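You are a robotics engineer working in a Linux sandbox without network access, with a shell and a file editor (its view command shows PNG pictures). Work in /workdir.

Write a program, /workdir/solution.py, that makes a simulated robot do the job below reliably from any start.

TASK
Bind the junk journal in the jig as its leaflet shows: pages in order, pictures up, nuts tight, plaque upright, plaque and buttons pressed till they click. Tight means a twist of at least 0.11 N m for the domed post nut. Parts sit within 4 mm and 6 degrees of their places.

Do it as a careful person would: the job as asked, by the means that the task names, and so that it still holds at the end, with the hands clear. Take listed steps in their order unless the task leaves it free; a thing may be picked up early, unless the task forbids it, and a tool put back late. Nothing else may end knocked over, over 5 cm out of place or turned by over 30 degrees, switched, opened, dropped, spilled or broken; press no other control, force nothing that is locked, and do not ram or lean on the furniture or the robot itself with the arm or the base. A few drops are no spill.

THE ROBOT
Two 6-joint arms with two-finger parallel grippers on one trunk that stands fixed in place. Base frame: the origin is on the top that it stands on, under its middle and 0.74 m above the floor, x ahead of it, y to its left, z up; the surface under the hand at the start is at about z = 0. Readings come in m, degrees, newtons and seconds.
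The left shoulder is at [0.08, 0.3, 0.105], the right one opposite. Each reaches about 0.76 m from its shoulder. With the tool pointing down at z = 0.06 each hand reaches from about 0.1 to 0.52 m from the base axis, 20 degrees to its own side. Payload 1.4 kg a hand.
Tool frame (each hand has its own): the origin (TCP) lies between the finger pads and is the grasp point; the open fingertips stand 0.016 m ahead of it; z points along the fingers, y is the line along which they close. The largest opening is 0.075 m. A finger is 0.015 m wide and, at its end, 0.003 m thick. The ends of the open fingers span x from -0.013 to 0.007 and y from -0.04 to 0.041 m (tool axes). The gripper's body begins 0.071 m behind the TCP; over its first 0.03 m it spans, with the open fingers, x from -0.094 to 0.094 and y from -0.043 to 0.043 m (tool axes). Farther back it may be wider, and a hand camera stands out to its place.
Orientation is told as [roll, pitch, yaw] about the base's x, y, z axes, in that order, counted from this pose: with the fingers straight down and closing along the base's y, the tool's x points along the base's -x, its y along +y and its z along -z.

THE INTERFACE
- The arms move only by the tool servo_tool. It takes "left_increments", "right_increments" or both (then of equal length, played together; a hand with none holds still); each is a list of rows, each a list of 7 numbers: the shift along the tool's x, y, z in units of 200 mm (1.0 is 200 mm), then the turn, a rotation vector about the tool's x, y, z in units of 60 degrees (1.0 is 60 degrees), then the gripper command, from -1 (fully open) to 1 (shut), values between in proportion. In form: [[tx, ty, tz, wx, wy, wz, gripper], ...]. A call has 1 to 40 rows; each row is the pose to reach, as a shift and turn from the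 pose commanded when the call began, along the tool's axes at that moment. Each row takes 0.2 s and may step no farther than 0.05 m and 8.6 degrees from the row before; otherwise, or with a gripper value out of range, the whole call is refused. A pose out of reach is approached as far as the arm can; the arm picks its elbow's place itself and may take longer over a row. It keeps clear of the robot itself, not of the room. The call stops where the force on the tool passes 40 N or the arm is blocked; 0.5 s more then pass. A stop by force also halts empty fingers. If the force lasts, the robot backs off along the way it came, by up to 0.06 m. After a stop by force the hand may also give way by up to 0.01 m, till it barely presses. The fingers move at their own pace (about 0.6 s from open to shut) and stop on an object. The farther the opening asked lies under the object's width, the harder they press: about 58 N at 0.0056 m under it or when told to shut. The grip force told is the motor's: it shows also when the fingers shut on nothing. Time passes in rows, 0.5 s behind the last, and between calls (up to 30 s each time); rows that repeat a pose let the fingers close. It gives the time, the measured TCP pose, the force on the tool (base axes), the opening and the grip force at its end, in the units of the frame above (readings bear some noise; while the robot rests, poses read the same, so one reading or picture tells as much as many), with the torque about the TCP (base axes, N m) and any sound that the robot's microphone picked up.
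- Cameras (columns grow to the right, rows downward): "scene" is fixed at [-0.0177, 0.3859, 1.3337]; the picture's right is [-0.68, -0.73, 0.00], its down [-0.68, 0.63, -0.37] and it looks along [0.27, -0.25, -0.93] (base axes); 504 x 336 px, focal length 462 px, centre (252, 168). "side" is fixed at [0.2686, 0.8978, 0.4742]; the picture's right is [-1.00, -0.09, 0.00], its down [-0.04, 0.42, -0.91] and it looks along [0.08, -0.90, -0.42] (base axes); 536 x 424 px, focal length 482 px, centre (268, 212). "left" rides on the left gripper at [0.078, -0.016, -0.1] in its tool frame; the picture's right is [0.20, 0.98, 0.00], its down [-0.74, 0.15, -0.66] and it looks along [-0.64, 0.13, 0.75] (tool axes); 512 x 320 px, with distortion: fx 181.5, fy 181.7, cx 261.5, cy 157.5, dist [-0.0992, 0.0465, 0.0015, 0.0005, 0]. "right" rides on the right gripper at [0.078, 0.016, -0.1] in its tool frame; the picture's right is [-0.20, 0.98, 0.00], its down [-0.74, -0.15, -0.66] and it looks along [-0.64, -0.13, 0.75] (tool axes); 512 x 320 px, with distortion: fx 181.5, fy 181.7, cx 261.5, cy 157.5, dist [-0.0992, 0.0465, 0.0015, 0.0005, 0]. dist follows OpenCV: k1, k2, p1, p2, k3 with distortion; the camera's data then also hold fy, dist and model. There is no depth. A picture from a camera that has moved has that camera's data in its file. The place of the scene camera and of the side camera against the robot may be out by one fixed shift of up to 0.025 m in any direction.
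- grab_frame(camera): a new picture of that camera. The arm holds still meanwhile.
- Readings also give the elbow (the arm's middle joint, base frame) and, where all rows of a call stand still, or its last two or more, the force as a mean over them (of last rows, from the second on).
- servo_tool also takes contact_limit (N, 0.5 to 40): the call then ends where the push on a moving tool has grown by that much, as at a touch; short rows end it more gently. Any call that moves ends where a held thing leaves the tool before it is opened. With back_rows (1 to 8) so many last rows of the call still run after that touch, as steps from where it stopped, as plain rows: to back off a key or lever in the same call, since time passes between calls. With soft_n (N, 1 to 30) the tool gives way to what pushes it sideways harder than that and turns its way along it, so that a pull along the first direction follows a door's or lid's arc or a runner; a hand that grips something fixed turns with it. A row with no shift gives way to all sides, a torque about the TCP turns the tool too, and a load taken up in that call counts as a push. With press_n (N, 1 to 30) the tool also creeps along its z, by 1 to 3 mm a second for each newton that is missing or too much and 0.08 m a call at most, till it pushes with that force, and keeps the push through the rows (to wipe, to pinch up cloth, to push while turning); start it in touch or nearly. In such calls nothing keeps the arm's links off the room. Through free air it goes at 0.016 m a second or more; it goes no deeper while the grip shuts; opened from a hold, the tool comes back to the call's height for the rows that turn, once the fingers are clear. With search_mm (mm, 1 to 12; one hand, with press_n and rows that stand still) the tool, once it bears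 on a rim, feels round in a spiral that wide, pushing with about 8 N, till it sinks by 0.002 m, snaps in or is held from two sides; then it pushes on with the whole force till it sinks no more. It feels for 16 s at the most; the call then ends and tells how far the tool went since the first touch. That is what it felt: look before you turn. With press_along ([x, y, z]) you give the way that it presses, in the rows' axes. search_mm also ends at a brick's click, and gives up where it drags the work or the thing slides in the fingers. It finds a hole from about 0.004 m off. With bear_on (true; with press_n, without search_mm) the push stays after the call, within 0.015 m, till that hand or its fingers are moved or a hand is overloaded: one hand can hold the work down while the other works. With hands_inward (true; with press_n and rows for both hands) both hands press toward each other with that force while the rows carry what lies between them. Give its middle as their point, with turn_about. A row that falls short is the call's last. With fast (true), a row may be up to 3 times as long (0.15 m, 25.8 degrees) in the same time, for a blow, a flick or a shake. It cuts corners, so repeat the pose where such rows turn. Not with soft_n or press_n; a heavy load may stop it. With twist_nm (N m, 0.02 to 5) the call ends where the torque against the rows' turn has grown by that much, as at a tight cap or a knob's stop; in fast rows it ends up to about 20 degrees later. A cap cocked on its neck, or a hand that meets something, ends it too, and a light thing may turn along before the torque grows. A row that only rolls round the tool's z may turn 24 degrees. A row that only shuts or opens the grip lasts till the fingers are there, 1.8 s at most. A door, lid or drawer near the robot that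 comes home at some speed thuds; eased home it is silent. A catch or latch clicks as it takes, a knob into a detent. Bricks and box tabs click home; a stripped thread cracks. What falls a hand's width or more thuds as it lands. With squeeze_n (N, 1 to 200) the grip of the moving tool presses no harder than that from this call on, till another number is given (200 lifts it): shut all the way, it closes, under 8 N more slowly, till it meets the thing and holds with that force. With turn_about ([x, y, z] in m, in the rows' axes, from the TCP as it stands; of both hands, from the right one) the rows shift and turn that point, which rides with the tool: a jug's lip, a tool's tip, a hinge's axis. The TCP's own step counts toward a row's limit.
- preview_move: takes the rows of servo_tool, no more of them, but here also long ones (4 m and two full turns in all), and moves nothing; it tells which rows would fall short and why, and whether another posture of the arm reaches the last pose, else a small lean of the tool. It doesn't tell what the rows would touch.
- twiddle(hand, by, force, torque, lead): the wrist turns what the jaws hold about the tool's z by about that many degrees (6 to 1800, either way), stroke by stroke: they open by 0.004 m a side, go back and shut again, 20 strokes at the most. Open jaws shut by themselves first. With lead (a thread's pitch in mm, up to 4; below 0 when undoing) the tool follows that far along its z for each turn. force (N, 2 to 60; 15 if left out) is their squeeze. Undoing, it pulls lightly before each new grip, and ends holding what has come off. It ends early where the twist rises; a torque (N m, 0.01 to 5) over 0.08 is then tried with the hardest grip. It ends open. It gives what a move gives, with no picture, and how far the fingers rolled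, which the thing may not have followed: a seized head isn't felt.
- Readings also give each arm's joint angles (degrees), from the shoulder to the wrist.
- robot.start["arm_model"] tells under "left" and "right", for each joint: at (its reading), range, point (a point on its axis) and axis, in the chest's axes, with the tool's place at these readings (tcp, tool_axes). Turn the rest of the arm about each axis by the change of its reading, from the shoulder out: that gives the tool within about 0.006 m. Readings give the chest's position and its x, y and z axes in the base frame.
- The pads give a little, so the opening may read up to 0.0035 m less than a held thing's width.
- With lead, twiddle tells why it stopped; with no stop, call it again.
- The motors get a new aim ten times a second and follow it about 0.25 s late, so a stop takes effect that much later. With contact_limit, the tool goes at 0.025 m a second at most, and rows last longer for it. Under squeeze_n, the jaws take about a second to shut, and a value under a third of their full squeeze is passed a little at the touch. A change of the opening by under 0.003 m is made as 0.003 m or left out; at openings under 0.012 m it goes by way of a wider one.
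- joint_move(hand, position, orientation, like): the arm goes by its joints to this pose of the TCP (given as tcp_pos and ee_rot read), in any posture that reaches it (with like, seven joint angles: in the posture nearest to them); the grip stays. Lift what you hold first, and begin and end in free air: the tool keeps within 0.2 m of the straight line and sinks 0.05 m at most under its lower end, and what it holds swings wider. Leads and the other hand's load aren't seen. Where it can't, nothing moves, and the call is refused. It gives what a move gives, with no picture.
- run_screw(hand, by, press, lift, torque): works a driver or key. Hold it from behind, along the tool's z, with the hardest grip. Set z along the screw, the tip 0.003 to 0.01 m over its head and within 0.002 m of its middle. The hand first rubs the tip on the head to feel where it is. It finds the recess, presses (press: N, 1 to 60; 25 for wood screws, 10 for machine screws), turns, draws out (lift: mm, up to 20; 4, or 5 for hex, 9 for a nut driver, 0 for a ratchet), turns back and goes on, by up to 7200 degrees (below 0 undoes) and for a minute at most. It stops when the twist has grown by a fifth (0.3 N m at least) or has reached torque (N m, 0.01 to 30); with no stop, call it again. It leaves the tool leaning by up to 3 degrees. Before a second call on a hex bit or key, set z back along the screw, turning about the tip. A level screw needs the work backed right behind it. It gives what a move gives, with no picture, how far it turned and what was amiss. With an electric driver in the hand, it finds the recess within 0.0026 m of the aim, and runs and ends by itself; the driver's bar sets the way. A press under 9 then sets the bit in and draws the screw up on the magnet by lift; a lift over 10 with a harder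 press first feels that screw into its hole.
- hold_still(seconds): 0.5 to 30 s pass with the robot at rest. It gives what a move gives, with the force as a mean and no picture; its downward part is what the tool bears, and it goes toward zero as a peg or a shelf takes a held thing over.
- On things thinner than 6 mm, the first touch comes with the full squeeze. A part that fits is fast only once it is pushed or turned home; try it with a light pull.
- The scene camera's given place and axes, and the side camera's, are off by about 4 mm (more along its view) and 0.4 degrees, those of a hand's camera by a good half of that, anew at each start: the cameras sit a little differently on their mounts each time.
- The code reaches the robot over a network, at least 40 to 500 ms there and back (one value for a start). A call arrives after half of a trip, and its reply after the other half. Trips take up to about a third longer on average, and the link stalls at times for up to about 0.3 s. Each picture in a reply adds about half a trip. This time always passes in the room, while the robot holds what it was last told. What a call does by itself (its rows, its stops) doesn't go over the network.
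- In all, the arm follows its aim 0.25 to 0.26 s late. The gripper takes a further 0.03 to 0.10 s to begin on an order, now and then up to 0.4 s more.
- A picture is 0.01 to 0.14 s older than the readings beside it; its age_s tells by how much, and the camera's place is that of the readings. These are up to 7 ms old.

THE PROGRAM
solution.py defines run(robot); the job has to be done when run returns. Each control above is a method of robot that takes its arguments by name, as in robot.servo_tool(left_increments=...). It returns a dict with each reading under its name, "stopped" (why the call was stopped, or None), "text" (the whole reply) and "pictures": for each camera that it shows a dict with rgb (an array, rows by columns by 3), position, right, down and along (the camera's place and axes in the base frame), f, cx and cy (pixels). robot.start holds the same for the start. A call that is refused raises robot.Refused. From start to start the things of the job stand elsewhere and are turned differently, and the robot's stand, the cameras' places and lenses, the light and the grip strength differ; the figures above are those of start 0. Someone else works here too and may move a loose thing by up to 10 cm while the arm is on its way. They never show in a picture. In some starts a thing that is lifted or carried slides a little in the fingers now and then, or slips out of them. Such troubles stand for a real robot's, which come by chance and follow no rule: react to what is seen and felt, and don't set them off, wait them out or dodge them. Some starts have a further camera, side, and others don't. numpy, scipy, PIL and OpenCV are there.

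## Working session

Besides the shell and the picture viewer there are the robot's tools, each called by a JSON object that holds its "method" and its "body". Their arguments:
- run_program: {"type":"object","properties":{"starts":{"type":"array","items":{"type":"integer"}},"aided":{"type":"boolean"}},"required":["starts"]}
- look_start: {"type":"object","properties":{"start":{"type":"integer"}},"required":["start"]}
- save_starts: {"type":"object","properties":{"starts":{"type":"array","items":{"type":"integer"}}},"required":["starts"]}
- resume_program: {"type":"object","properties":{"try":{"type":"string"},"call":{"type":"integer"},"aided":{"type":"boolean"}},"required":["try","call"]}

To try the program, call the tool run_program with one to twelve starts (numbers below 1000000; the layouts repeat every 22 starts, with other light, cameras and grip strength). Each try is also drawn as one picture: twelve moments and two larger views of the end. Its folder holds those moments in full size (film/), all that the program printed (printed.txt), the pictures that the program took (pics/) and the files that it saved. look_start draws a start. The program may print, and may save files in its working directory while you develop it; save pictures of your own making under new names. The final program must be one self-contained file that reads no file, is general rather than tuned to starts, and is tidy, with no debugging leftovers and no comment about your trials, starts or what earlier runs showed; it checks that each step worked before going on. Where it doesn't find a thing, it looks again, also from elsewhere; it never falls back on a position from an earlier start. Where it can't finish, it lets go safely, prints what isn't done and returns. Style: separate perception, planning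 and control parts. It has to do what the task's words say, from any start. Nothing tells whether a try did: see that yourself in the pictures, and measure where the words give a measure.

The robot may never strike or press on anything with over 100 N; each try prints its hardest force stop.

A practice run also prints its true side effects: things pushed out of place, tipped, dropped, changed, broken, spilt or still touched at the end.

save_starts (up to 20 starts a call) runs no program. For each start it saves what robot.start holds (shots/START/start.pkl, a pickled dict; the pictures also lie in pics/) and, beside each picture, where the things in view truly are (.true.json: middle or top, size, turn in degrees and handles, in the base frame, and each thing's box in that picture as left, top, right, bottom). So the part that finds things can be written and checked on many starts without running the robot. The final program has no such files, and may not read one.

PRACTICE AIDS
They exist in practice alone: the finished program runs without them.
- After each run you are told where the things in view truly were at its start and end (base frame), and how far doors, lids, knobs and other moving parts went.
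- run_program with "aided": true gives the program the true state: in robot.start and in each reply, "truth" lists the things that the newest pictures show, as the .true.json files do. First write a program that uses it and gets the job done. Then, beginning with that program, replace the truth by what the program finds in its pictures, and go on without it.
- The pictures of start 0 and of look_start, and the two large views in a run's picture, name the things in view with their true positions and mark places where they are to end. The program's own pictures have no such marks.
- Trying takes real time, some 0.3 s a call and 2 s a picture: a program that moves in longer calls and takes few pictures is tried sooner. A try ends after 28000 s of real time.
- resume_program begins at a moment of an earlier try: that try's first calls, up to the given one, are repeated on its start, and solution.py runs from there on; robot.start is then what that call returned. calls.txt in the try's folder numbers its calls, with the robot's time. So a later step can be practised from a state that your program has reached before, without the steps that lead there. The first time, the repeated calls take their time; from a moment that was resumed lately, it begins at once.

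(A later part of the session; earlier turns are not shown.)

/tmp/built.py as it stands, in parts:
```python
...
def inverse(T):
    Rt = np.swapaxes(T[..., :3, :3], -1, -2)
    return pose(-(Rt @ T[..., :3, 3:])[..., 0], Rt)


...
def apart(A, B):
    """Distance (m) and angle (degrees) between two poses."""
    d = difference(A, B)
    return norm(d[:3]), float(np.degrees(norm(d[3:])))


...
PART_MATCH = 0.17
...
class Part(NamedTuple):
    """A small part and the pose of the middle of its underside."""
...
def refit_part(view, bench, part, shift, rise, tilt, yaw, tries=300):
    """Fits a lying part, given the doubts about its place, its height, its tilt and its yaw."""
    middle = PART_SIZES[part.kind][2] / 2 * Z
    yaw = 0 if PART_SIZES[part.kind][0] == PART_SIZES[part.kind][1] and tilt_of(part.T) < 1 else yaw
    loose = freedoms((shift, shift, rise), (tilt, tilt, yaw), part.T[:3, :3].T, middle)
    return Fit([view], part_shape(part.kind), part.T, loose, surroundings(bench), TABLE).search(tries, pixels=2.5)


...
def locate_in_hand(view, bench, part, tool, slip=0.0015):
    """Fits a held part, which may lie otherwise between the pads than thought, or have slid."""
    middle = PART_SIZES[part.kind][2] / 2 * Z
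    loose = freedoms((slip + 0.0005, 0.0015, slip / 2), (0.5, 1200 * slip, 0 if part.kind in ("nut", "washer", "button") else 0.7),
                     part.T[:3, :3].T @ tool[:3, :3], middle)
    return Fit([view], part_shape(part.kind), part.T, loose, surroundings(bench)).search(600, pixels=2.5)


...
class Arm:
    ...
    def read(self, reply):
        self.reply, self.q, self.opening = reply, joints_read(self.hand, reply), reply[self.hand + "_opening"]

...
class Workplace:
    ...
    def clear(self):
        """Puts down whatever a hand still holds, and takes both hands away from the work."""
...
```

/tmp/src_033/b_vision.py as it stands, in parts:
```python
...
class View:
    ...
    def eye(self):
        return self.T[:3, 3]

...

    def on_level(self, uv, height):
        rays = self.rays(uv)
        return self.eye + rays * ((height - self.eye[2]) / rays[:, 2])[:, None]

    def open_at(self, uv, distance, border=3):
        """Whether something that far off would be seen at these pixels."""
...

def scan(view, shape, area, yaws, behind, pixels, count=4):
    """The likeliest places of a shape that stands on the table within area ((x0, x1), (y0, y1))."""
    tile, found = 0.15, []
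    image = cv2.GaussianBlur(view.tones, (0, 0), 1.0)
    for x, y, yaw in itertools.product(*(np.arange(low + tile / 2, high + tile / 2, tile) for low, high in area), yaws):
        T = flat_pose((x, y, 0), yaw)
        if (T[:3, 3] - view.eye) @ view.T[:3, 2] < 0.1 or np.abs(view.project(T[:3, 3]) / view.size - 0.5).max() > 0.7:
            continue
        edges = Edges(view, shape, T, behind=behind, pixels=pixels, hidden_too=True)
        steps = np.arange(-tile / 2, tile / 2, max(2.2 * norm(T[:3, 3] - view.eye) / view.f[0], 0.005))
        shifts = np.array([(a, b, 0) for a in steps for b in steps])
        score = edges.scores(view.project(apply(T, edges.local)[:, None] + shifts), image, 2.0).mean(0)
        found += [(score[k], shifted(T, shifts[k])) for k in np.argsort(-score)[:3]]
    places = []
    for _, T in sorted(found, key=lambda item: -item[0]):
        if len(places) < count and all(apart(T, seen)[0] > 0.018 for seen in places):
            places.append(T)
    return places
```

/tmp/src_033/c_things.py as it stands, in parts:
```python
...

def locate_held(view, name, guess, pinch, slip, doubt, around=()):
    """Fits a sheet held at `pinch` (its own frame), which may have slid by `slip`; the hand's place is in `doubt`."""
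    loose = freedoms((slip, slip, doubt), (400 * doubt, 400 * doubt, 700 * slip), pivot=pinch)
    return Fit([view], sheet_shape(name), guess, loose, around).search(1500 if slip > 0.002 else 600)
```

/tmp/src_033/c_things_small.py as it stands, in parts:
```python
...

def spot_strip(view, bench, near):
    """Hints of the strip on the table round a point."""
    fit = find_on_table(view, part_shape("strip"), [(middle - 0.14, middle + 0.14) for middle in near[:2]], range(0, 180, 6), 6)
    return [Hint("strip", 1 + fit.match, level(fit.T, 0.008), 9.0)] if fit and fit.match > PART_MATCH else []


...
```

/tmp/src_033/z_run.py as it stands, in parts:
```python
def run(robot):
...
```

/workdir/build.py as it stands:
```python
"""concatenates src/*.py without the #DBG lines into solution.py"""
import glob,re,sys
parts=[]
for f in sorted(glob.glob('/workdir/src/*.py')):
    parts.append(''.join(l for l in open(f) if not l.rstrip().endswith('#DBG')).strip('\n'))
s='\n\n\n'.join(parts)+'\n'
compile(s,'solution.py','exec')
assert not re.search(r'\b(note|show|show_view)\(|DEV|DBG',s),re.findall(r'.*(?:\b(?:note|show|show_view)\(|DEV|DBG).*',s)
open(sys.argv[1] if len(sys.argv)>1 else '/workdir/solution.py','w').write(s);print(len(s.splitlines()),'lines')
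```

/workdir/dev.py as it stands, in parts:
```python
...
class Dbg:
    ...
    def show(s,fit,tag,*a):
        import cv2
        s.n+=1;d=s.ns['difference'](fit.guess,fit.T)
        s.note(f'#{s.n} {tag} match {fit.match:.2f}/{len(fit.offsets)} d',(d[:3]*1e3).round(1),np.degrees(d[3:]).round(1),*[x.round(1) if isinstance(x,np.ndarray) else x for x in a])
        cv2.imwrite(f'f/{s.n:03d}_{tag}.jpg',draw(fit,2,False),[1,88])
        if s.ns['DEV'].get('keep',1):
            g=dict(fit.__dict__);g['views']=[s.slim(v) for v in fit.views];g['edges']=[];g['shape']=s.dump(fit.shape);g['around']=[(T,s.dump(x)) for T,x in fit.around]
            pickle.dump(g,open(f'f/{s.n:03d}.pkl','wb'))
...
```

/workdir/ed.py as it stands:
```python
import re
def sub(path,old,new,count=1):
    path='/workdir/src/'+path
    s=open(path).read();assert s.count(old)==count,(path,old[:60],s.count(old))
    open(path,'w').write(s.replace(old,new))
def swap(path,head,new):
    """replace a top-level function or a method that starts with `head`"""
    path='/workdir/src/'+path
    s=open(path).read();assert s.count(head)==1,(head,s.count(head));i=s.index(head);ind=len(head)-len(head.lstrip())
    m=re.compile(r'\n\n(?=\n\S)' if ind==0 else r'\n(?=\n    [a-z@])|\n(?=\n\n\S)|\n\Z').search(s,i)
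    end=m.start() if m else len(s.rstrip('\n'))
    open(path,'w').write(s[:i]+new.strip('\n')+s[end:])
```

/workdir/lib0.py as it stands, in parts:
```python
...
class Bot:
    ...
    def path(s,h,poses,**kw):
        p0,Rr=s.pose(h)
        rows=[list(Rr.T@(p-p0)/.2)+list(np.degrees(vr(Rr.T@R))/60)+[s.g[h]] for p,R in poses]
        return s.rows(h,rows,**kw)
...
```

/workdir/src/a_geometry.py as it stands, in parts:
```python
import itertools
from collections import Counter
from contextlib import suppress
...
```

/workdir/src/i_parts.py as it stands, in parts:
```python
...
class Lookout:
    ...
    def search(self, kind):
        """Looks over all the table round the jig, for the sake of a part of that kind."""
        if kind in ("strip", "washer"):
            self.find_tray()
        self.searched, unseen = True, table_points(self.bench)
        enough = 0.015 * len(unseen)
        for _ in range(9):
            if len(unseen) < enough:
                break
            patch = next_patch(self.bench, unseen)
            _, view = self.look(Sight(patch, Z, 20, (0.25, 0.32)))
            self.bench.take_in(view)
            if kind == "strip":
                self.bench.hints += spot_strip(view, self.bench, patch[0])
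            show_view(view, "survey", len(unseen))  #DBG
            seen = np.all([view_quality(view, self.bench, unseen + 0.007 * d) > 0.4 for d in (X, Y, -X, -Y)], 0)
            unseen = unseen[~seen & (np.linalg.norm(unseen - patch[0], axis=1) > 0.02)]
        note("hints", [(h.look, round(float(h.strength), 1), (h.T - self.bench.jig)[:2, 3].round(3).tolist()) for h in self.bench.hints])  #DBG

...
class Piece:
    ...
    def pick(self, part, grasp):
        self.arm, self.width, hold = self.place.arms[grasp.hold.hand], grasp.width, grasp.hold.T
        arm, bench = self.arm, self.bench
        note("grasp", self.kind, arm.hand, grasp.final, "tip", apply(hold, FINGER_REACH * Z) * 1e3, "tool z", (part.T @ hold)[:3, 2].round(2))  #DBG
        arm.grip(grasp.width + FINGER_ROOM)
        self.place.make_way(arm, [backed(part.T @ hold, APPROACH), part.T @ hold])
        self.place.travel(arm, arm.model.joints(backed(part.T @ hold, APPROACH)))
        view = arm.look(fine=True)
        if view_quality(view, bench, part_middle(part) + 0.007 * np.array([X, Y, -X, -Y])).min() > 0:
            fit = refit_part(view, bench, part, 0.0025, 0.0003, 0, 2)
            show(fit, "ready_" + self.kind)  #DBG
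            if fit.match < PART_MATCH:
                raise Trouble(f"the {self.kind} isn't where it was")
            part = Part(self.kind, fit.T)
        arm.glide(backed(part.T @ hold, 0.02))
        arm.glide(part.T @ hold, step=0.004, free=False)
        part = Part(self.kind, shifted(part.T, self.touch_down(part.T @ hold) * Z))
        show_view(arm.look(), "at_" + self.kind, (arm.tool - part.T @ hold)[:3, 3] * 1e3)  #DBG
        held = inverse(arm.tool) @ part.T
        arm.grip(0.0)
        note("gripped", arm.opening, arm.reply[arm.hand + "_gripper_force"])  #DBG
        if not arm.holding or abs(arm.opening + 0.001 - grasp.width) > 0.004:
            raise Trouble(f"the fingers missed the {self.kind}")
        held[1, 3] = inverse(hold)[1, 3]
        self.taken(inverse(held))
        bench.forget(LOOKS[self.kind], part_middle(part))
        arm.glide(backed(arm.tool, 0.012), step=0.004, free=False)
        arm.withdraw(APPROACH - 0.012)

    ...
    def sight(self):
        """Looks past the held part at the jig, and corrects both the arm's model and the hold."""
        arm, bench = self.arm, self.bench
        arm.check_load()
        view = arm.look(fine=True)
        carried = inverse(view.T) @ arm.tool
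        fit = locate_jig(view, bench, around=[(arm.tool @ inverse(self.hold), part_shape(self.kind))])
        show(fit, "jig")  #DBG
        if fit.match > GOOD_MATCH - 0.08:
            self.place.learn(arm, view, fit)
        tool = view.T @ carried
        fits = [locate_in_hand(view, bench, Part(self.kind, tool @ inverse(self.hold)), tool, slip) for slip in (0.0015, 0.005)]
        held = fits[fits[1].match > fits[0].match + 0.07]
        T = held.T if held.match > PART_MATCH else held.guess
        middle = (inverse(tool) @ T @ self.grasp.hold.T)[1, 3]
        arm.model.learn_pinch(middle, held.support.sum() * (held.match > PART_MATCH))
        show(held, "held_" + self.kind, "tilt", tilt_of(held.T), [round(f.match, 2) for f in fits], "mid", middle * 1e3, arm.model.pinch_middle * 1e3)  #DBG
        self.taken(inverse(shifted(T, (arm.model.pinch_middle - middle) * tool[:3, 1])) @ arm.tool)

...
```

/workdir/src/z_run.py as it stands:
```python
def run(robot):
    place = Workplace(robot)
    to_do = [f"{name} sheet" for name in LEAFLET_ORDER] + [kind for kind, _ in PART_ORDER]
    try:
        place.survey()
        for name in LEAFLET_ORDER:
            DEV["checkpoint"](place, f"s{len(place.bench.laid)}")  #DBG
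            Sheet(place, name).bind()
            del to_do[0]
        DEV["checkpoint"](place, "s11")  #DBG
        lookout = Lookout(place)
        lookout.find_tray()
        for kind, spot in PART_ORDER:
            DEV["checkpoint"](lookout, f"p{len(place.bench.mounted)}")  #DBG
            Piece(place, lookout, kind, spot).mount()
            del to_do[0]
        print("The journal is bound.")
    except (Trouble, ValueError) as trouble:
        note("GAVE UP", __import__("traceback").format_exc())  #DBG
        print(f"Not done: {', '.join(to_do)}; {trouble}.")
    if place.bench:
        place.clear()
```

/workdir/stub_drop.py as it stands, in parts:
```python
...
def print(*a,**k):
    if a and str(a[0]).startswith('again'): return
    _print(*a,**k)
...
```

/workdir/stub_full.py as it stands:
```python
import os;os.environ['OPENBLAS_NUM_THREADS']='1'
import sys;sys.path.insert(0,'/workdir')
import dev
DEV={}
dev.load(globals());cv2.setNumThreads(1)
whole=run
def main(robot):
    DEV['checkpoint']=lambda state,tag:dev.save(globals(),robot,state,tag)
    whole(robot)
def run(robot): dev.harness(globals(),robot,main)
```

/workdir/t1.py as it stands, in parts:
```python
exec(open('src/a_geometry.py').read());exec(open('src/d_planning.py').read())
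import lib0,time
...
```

View /workdir/v/a.png

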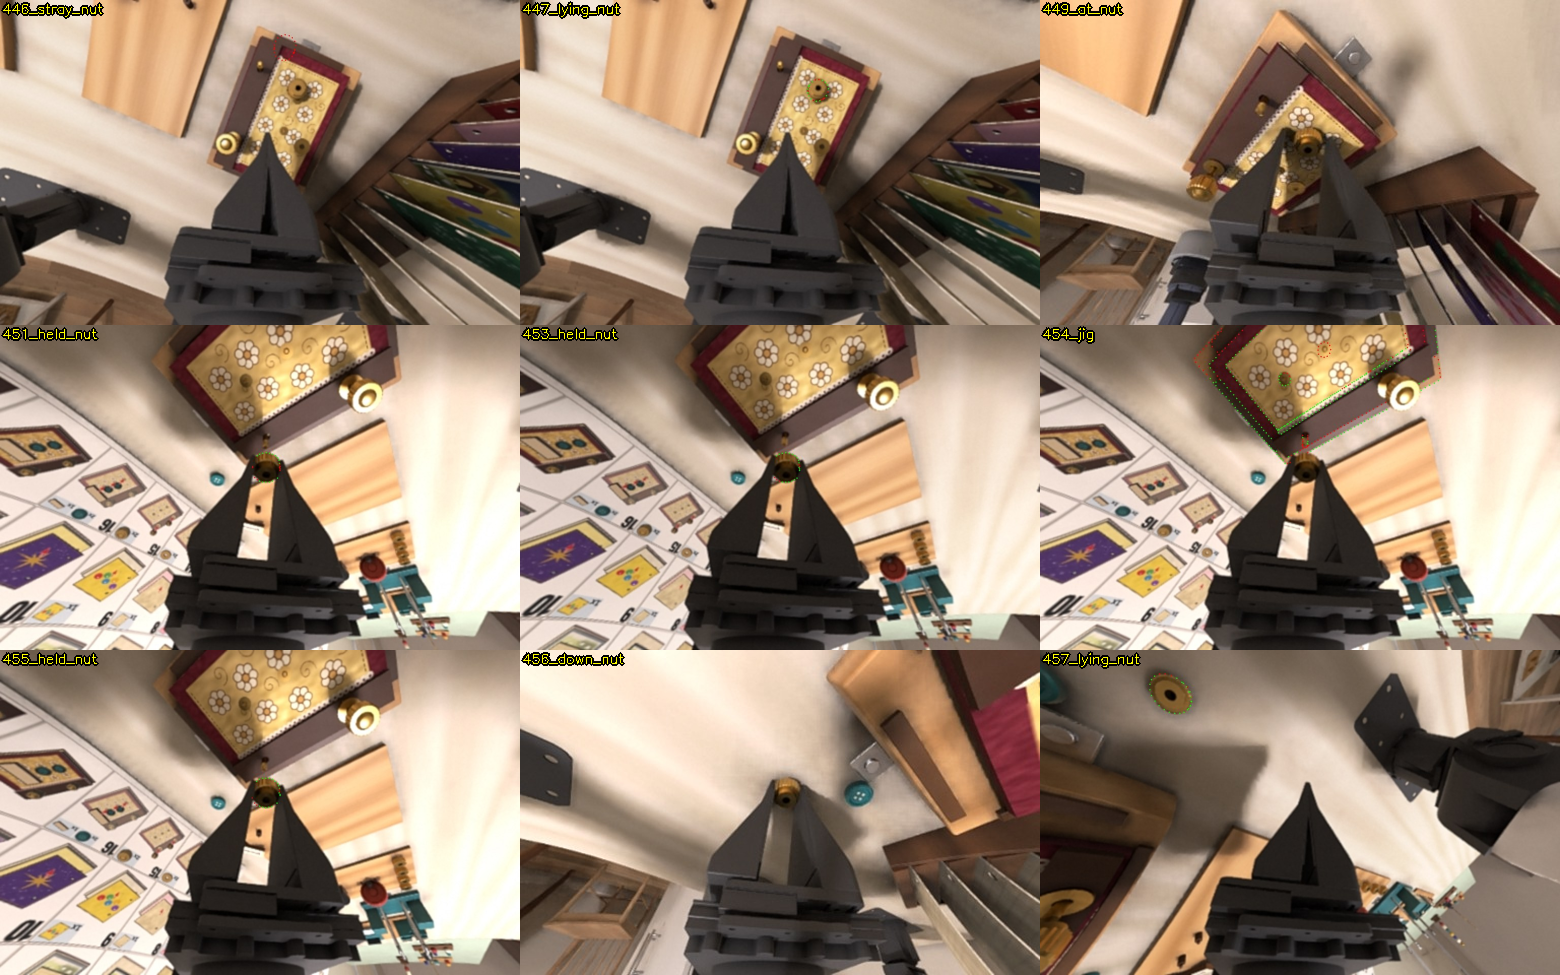

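```bash
cd /workdir && cat > /tmp/e2.py <<'E'
import sys;sys.path.insert(0,'/workdir')
from ed import *
sub('i_parts.py','''            fit = refit_part(view, bench, part, 0.0025, 0.0003, 0, 2)
            show(fit, "ready_" + self.kind)  #DBG
            if fit.match < PART_MATCH:
''','''            fit = likelier(refit_part(view, bench, part, 0.0025, 0.0003, 0, 2), refit_part(view, bench, part, 0.007, 0.0003, 0, 4, 900))
            show(fit, "ready_" + self.kind)  #DBG
            if fit.match < PART_MATCH or apart(fit.T, part.T)[0] > 0.011:
''')
sub('i_parts.py','''        fits = [locate_in_hand(view, bench, Part(self.kind, tool @ inverse(self.hold)), tool, slip) for slip in (0.0015, 0.005)]
        held = fits[fits[1].match > fits[0].match + 0.07]
''','''        held = likelier(*(locate_in_hand(view, bench, Part(self.kind, tool @ inverse(self.hold)), tool, slip) for slip in (0.0015, 0.005)))
''')
sub('i_parts.py',''' [round(f.match, 2) for f in fits],''','')
sub('b_vision.py','''def scan(view, shape,''','''def likelier(near, wide):
    """Of a fit near the guess and one from a wider search: the first, unless the second is clearly better."""
    return wide if wide.match > near.match + 0.07 else near


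def scan(view, shape,''')
E
python /tmp/e2.py; python build.py /tmp/built.py; cat > unused.py <<'E'
import ast,re,sys,collections
s=open('/tmp/built.py').read();t=ast.parse(s)
used=collections.Counter()
for n in ast.walk(t):
    if isinstance(n,ast.Name) and isinstance(n.ctx,ast.Load): used[n.id]+=1
    if isinstance(n,ast.Attribute) and isinstance(n.ctx,ast.Load): used[n.attr]+=1
for n in ast.walk(t):
    if isinstance(n,(ast.FunctionDef,ast.ClassDef)) and not used[n.name] and not n.name.startswith('__'): print('def',n.name,n.lineno)
    if isinstance(n,ast.Attribute) and isinstance(n.ctx,ast.Store) and not used[n.attr]: print('attr',n.attr,n.lineno)
    if isinstance(n,(ast.Import,ast.ImportFrom)):
        for a in n.names:
            if not used[a.asname or a.name]: print('import',a.name)
    if isinstance(n,ast.FunctionDef):
        loads={x.id for x in ast.walk(n) if isinstance(x,ast.Name) and isinstance(x.ctx,ast.Load)}
        for x in ast.walk(n):
            if isinstance(x,ast.Name) and isinstance(x.ctx,ast.Store) and x.id not in loads and x.id!='_': print('local',n.name,x.id,x.lineno)
        for a in n.args.args:
            if a.arg not in loads and a.arg!='self': print('arg',n.name,a.arg)
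for n in t.body:
    if isinstance(n,ast.Assign):
        for x in ast.walk(n):
            if isinstance(x,ast.Name) and isinstance(x.ctx,ast.Store) and not used[x.id]: print('const',x.id)
L=[len(l) for l in s.splitlines()];print('lines',len(L),'>120:',sum(l>120 for l in L),'>132:',sum(l>132 for l in L),max(L))
E
python unused.py; python -c "import pyflakes" 2>&1 | tail -1; python -c "import black" 2>&1 | tail -1
```

```text
2992 lines
arg spot_strip bench
def run 2975
def on_level 348
arg hit eye
lines 2992 >120: 64 >132: 8 139
ModuleNotFoundError: No module named 'pyflakes'
ModuleNotFoundError: No module named 'black'
```

```bash
cd /workdir && cat > /tmp/e3.py <<'E'
import sys;sys.path.insert(0,'/workdir')
from ed import *
sub('b_vision.py','''    def on_level(self, uv, height):
        rays = self.rays(uv)
        return self.eye + rays * ((height - self.eye[2]) / rays[:, 2])[:, None]

''','')
sub('c_things_small.py','def spot_strip(view, bench, near):','def spot_strip(view, near):')
sub('i_parts.py','spot_strip(view, self.bench, patch[0])','spot_strip(view, patch[0])')
sub('c_things.py','def locate_held(view, name, guess, pinch, slip, doubt, around=()):','def locate_held(view, name, guess, pinch, slip, doubt):')
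sub('c_things.py','guess, loose, around).search(1500 if','guess, loose).search(1500 if')
sub('a_geometry.py','''import itertools
from collections''','''"""Binds the junk journal in its jig.

The pages and the cover go from the rack onto the two posts in the leaflet's order, pictures up. Then come the
strip, two washers and two nuts, which are turned tight, and last the plaque and two buttons, which are pressed
till they click.

The parts of this file:
    Geometry, The arms   poses, kinematics, and a model of each arm's errors that is learnt by looking at the jig
    Perception           finds things by fitting their shapes to the edges in a picture
    Planning             collision model, paths, places to look from, and holds
    Control              moves the arms
    The job              the steps in their order, each checked by sight, touch or sound and repeated if need be

Lengths are in metres and angles in degrees. Poses are 4 x 4 matrices in the base frame unless said otherwise.
"""

import itertools
from collections''')
sub('z_run.py','''def run(robot):
''','''def run(robot):
    """Does the whole job, or as much of it as can be done, and leaves the hands clear."""
''')
E
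python /tmp/e3.py; python build.py /tmp/built.py; awk 'length>128 {print FILENAME": "NR": "$0}' src/*.py | grep -v "#DBG" | cut -c1-200
```

```text
3005 lines
src/c_things.py: 754:     shape = [sheet_solid(name)] + [Round(hole + side * face, 0.0057, 2e-5, UNKNOWN) for hole in sheet_holes(name) for side in (-1, 1)]
src/c_things.py: 842:         area, yaws = [(middle - 0.11, middle + 0.11) for middle in bench.rack[:2, 3]], yaw_of(bench.rack) + np.arange(-30, 31, 5)
src/c_things_small.py: 971:         self.hints.append(Hint(LOOKS[part.kind], 5.0, level(pose(part_middle(part), part.T[:3, :3]), part.T[2, 3] + 0.008), 9.0))
src/c_things_small.py: 976:         self.hints = [hint for hint in self.hints if view_quality(view, self, hint.T[:3, 3] + round_about).min() < 0.7 * hint.quality]
src/c_things_small.py: 1009:     centre, surround = (cv2.GaussianBlur(measure * weight, (0, 0), s / step) / (cv2.GaussianBlur(weight, (0, 0), s / step) + 0.02)
src/c_things_small.py: 1049:     match, face = max(((word_match(view, face @ flat_pose((0, 0, 0), yaw)), face @ flat_pose((0, 0, 0), yaw)) for yaw in (0, 180)),
src/c_things_small.py: 1202:     loose = freedoms((slip + 0.0005, 0.0015, slip / 2), (0.5, 1200 * slip, 0 if part.kind in ("nut", "washer", "button") else 0.7),
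src/e_plans.py: 1566:     poses = bench.rack @ (pose(spots[:, None], attitudes[attitudes[:, 2, 2] < -0.6]) @ pose(-FINGER_REACH * Z)).reshape(-1, 4, 4)
src/e_plans.py: 1600:     space = Space(model, slim(hand_balls(model.hand, SHEET_OPENING)), obstacles(bench, jig_top=stack_top(bench.laid)) + post_boxes(bench))
src/e_plans_small.py: 1790:     return np.vstack([apply(solid.T, points) for solid in part_shape(kind) for points in solid.outline(np.array([9, 9, -9]), 0.001)[0]])
src/e_plans_small.py: 1916:             choices += zip(workable(model, bench, part_middle(part), part.T[None], grasps, tight)[0] + merits - 1.5 * tight, grasps)
src/e_plans_small.py: 1945:             behind = ((tips[..., :3] - ends[:, None]) @ along + tips[..., 3]).max(1) - ((outline - middle) @ along).min() + 0.004
src/e_plans_small.py: 1986:             outlook = np.max([(workable(models[taker], bench, spot, rests, [grasps[k] for k in top]) + np.array(merits)[top]).max(1)
src/e_plans_small.py: 1990:                 drop = max(0.001 - Box(pose(-Z), (9, 9, 1)).gap(placed(places[0] @ hold, fine_hand_balls(hand, grasp.width))), 0)
src/e_plans_small.py: 1993:                     merits = workable(models[hand], bench, spot, places, [grasp])[:, 0] + outlook + worth - 100 * drop - abs(tip) / 30
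src/e_plans_small.py: 2034:     return [*(flat_pose(radius * turn(Z, angle) @ Y, twist * np.sin(np.radians(2 * angle))) for angle in range(0, 360, 45)), pose()]
src/f_control.py: 2226:             balls = np.vstack([self.rig.arms[other(self.hand)].balls(), placed(self.tool, fine_hand_balls(self.hand, self.opening))])
src/h_sheets.py: 2657:         fit = Fit([self.watch.look()], sheet_shape(self.name), flat, freedoms((0.001, 0.001, 0.001), (0.5, 0.5, 0.7))).search(500)
src/i_parts.py: 2838:             fit = likelier(refit_part(view, bench, part, 0.0025, 0.0003, 0, 2), refit_part(view, bench, part, 0.007, 0.0003, 0, 4, 900))
src/i_parts.py: 2925:         held = likelier(*(locate_in_hand(view, bench, Part(self.kind, tool @ inverse(self.hold)), tool, slip) for slip in (0.0015, 0.005)))
src/i_parts.py: 2990:                     arm.follow(way(np.arange(angle(), min(angle() + 48 if tight else 360, angles[0]) + 1, STROKE_STEP)), free=False)
```

```bash
cd /workdir && ls runs/029_start55 | head -20; head -c 1200 runs/029_start55/calls.txt; ls runs/029_start55/pics | head -5; ls runs/029_start55/pics | wc -l; du -sh runs; df -h /workdir | tail -1; cp stub_full.py solution.py; timeout 550 python dry.py 3 2>&1 | tail -8
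```

```text
calls.txt
ck
f
film
film.png
log.txt
pics
printed.txt
replies.txt
solution.py
1 2.9 s joint_move
2 5.3 s servo_tool
3 7.3 s servo_tool
4 8.7 s servo_tool
5 9.9 s joint_move
6 12.6 s servo_tool
7 14.4 s servo_tool
8 15.8 s servo_tool
9 20.0 s servo_tool
10 20.5 s grab_frame
11 25.9 s servo_tool
12 26.4 s grab_frame
13 32.0 s servo_tool
14 32.5 s grab_frame
15 36.5 s servo_tool
16 37.1 s grab_frame
17 46.7 s servo_tool
18 47.2 s grab_frame
19 50.4 s servo_tool
20 50.9 s grab_frame
21 57.3 s servo_tool
22 57.8 s grab_frame
23 62.2 s servo_tool
24 67.1 s servo_tool
25 67.7 s grab_frame
26 70.8 s servo_tool
27 71.3 s grab_frame
28 79.5 s servo_tool
29 80.0 s grab_frame
30 84.0 s servo_tool
31 84.5 s grab_frame
32 87.9 s servo_tool
33 88.4 s grab_frame
34 98.2 s servo_tool
35 99.9 s servo_tool
36 100.5 s grab_frame
37 106.8 s servo_tool
38 107.2 s grab_frame
39 114.1 s servo_tool
40 120.1 s servo_tool
41 120.5 s grab_frame
42 123.0 s servo_tool
43 129.3 s servo_tool
44 129.8 s grab_frame
45 131.8 s servo_tool
46 134.2 s servo_tool
47 135.8 s servo_tool
48 137.6 s servo_tool
49 139.2 s servo_tool
50 140.6 s servo_tool
51 142.5 s servo_tool
52 145.7 s servo_tool
53 146.3 s grab_frame
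54 152.7 s servo_tool
55 157.2 s servo_tool
56 158.8 s servo_tool
57 163.0 s servo_000_left.json
000_left.png
000_right.json
000_right.png
000_scene.json
350
9.4G	runs
/dev/vda        252G   12G   70G  15% /
TypeError: find() takes 2 positional arguments but 3 were given
calls 593 t 1172.099999999999 cpu 42
```

```bash
cd /workdir && cat dry.py
```

```text
"""fake robot: ideal arms, blank pictures, every fit returns its guess. usage: dry.py START"""
import sys,os,pickle,numpy as np
n=int(sys.argv[1]);d=f'/tmp/dry_start{n}';os.system(f'rm -rf {d}');os.makedirs(d);os.chdir(d)
ns={};exec(open('/workdir/solution.py').read(),ns);globals().update({k:v for k,v in ns.items() if k[0]!='_'})
FLAKY=float(sys.argv[2]) if len(sys.argv)>2 else 0;np.random.seed(int(sys.argv[3]) if len(sys.argv)>3 else 0)
class Fake:
    class Refused(Exception):pass
    def __init__(s):
        s.start=pickle.load(open(f'/workdir/shots/{n}/start.pkl','rb'));s.T={h:forward(h,joints_read(h,s.start)) for h in HANDS};s.o={h:.075 for h in HANDS};s.t=0
        s.M={h:inverse(s.T[h])@told_pose(s.start['pictures'][h]) for h in HANDS}
    def reply(s):
        r={'stopped':None,'text':'','time_s':round(s.t,1)}
        for h in HANDS:
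            T=s.T[h];q=joints_for(h,T)
            r.update({h+'_tcp_pos':T[:3,3].round(4),h+'_ee_rot':Rotation.from_matrix(T[:3,:3]@TOOL_DOWN).as_euler('xyz',degrees=True),h+'_joint angles':np.insert(q,2,0),h+'_opening':s.o[h],h+'_wrist_force':[0,0,0],h+'_mean force':[0,0,0],h+'_wrist_torque':[0,0,0],h+'_gripper_force':(0 if s.o[h]>1e-6 else 58 if s.t>40 else 40)})
        return r
    def servo_tool(s,**k):
        for h in HANDS:
            R=k.get(h+'_increments')
            if R:
                assert len(R)<=40;T0=s.T[h]
                for r in R:
                    T=T0@nudge(np.r_[np.array(r[:3])*.2,np.radians(np.array(r[3:6])*60)]);a=apart(s.T[h],T);assert a[0]<.05 and a[1]<8.6,a;s.T[h]=T;assert joint_room(joints_for(h,T))>-1,joints_for(h,T)
                s.o[h]=.075*(1-R[-1][6])/2;s.t+=.2*len(R)+.5
        r=s.reply();s.n=getattr(s,'n',0)+1
        if 'twist_nm' in k and s.n%7<5: r['stopped']='the torque grew by the amount asked'
        if s.n%3==0: r['text']='heard: snap'
        if FLAKY and np.random.rand()<FLAKY: r['stopped']='blocked'
        return r
    def joint_move(s,**k): return s.reply()
    def hold_still(s,**k): return s.reply()
    def twiddle(s,**k): return s.reply()
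    def grab_frame(s,camera):
        p=dict(s.start['pictures'][camera])
        if camera in HANDS:
            C=s.T[camera]@s.M[camera];p.update(position=C[:3,3],right=C[:3,0],down=C[:3,1],along=C[:3,2])
        return {'pictures':{camera:p},'time_s':s.t}
F=ns['Fit'];S=F.search
def search(s,*a,**k):
    if s.views[0].f[0]>300: return S(s,*a,**k)
    s.find_edges(3);m=sum(len(e) for e in s.edges);s.likeness=np.ones(m);s.offsets=np.zeros(m);return s
F.search=search
def tray(s): s.bench.tray=s.bench.jig@flat_pose((0.06,.2,0),0)
def find(s,kind):
    b=s.bench;n=len(b.mounted);s.look(Sight(jig_points(b),Z,20,(.2,.3)))
    return b.tray_parts()[n] if n<3 else Part(kind,b.jig@flat_pose((-.14,.0+.01*n,0),0))
ns['Lookout'].find_tray=tray;ns['Lookout'].find=find
P=ns['Piece'];pk=P.pick
def pick(s,part,grasp):
    a=s.place.arms[grasp.hold.hand];fake.w=grasp.width-.001;pk(s,part,grasp)
P.pick=pick
fake=Fake();rp=fake.reply;fake.w=0
def reply():
    r=rp()
    for h in HANDS: r[h+'_opening']=max(r[h+'_opening'],fake.w)
    return r
fake.reply=reply
if os.environ.get('FEW'): ns['LEAFLET_ORDER'][:]=ns['LEAFLET_ORDER'][-2:]
ns['run'](fake)
```

```bash
cd /workdir && sed -i 's/def find(s,kind):/def find(s,kind,lost=False):/' dry.py && sed -i "s/^P.pick=pick/P.pick=pick\nth=P.thread\nP.thread=lambda s,*a:th(s,*a) or True/" dry.py && python build.py && OPENBLAS_NUM_THREADS=1 timeout 550 python dry.py 3 2>&1 | tail -8; rm -rf /tmp/src_034; cp -r src /tmp/src_034
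```

```text
3005 lines
The journal is bound.
```

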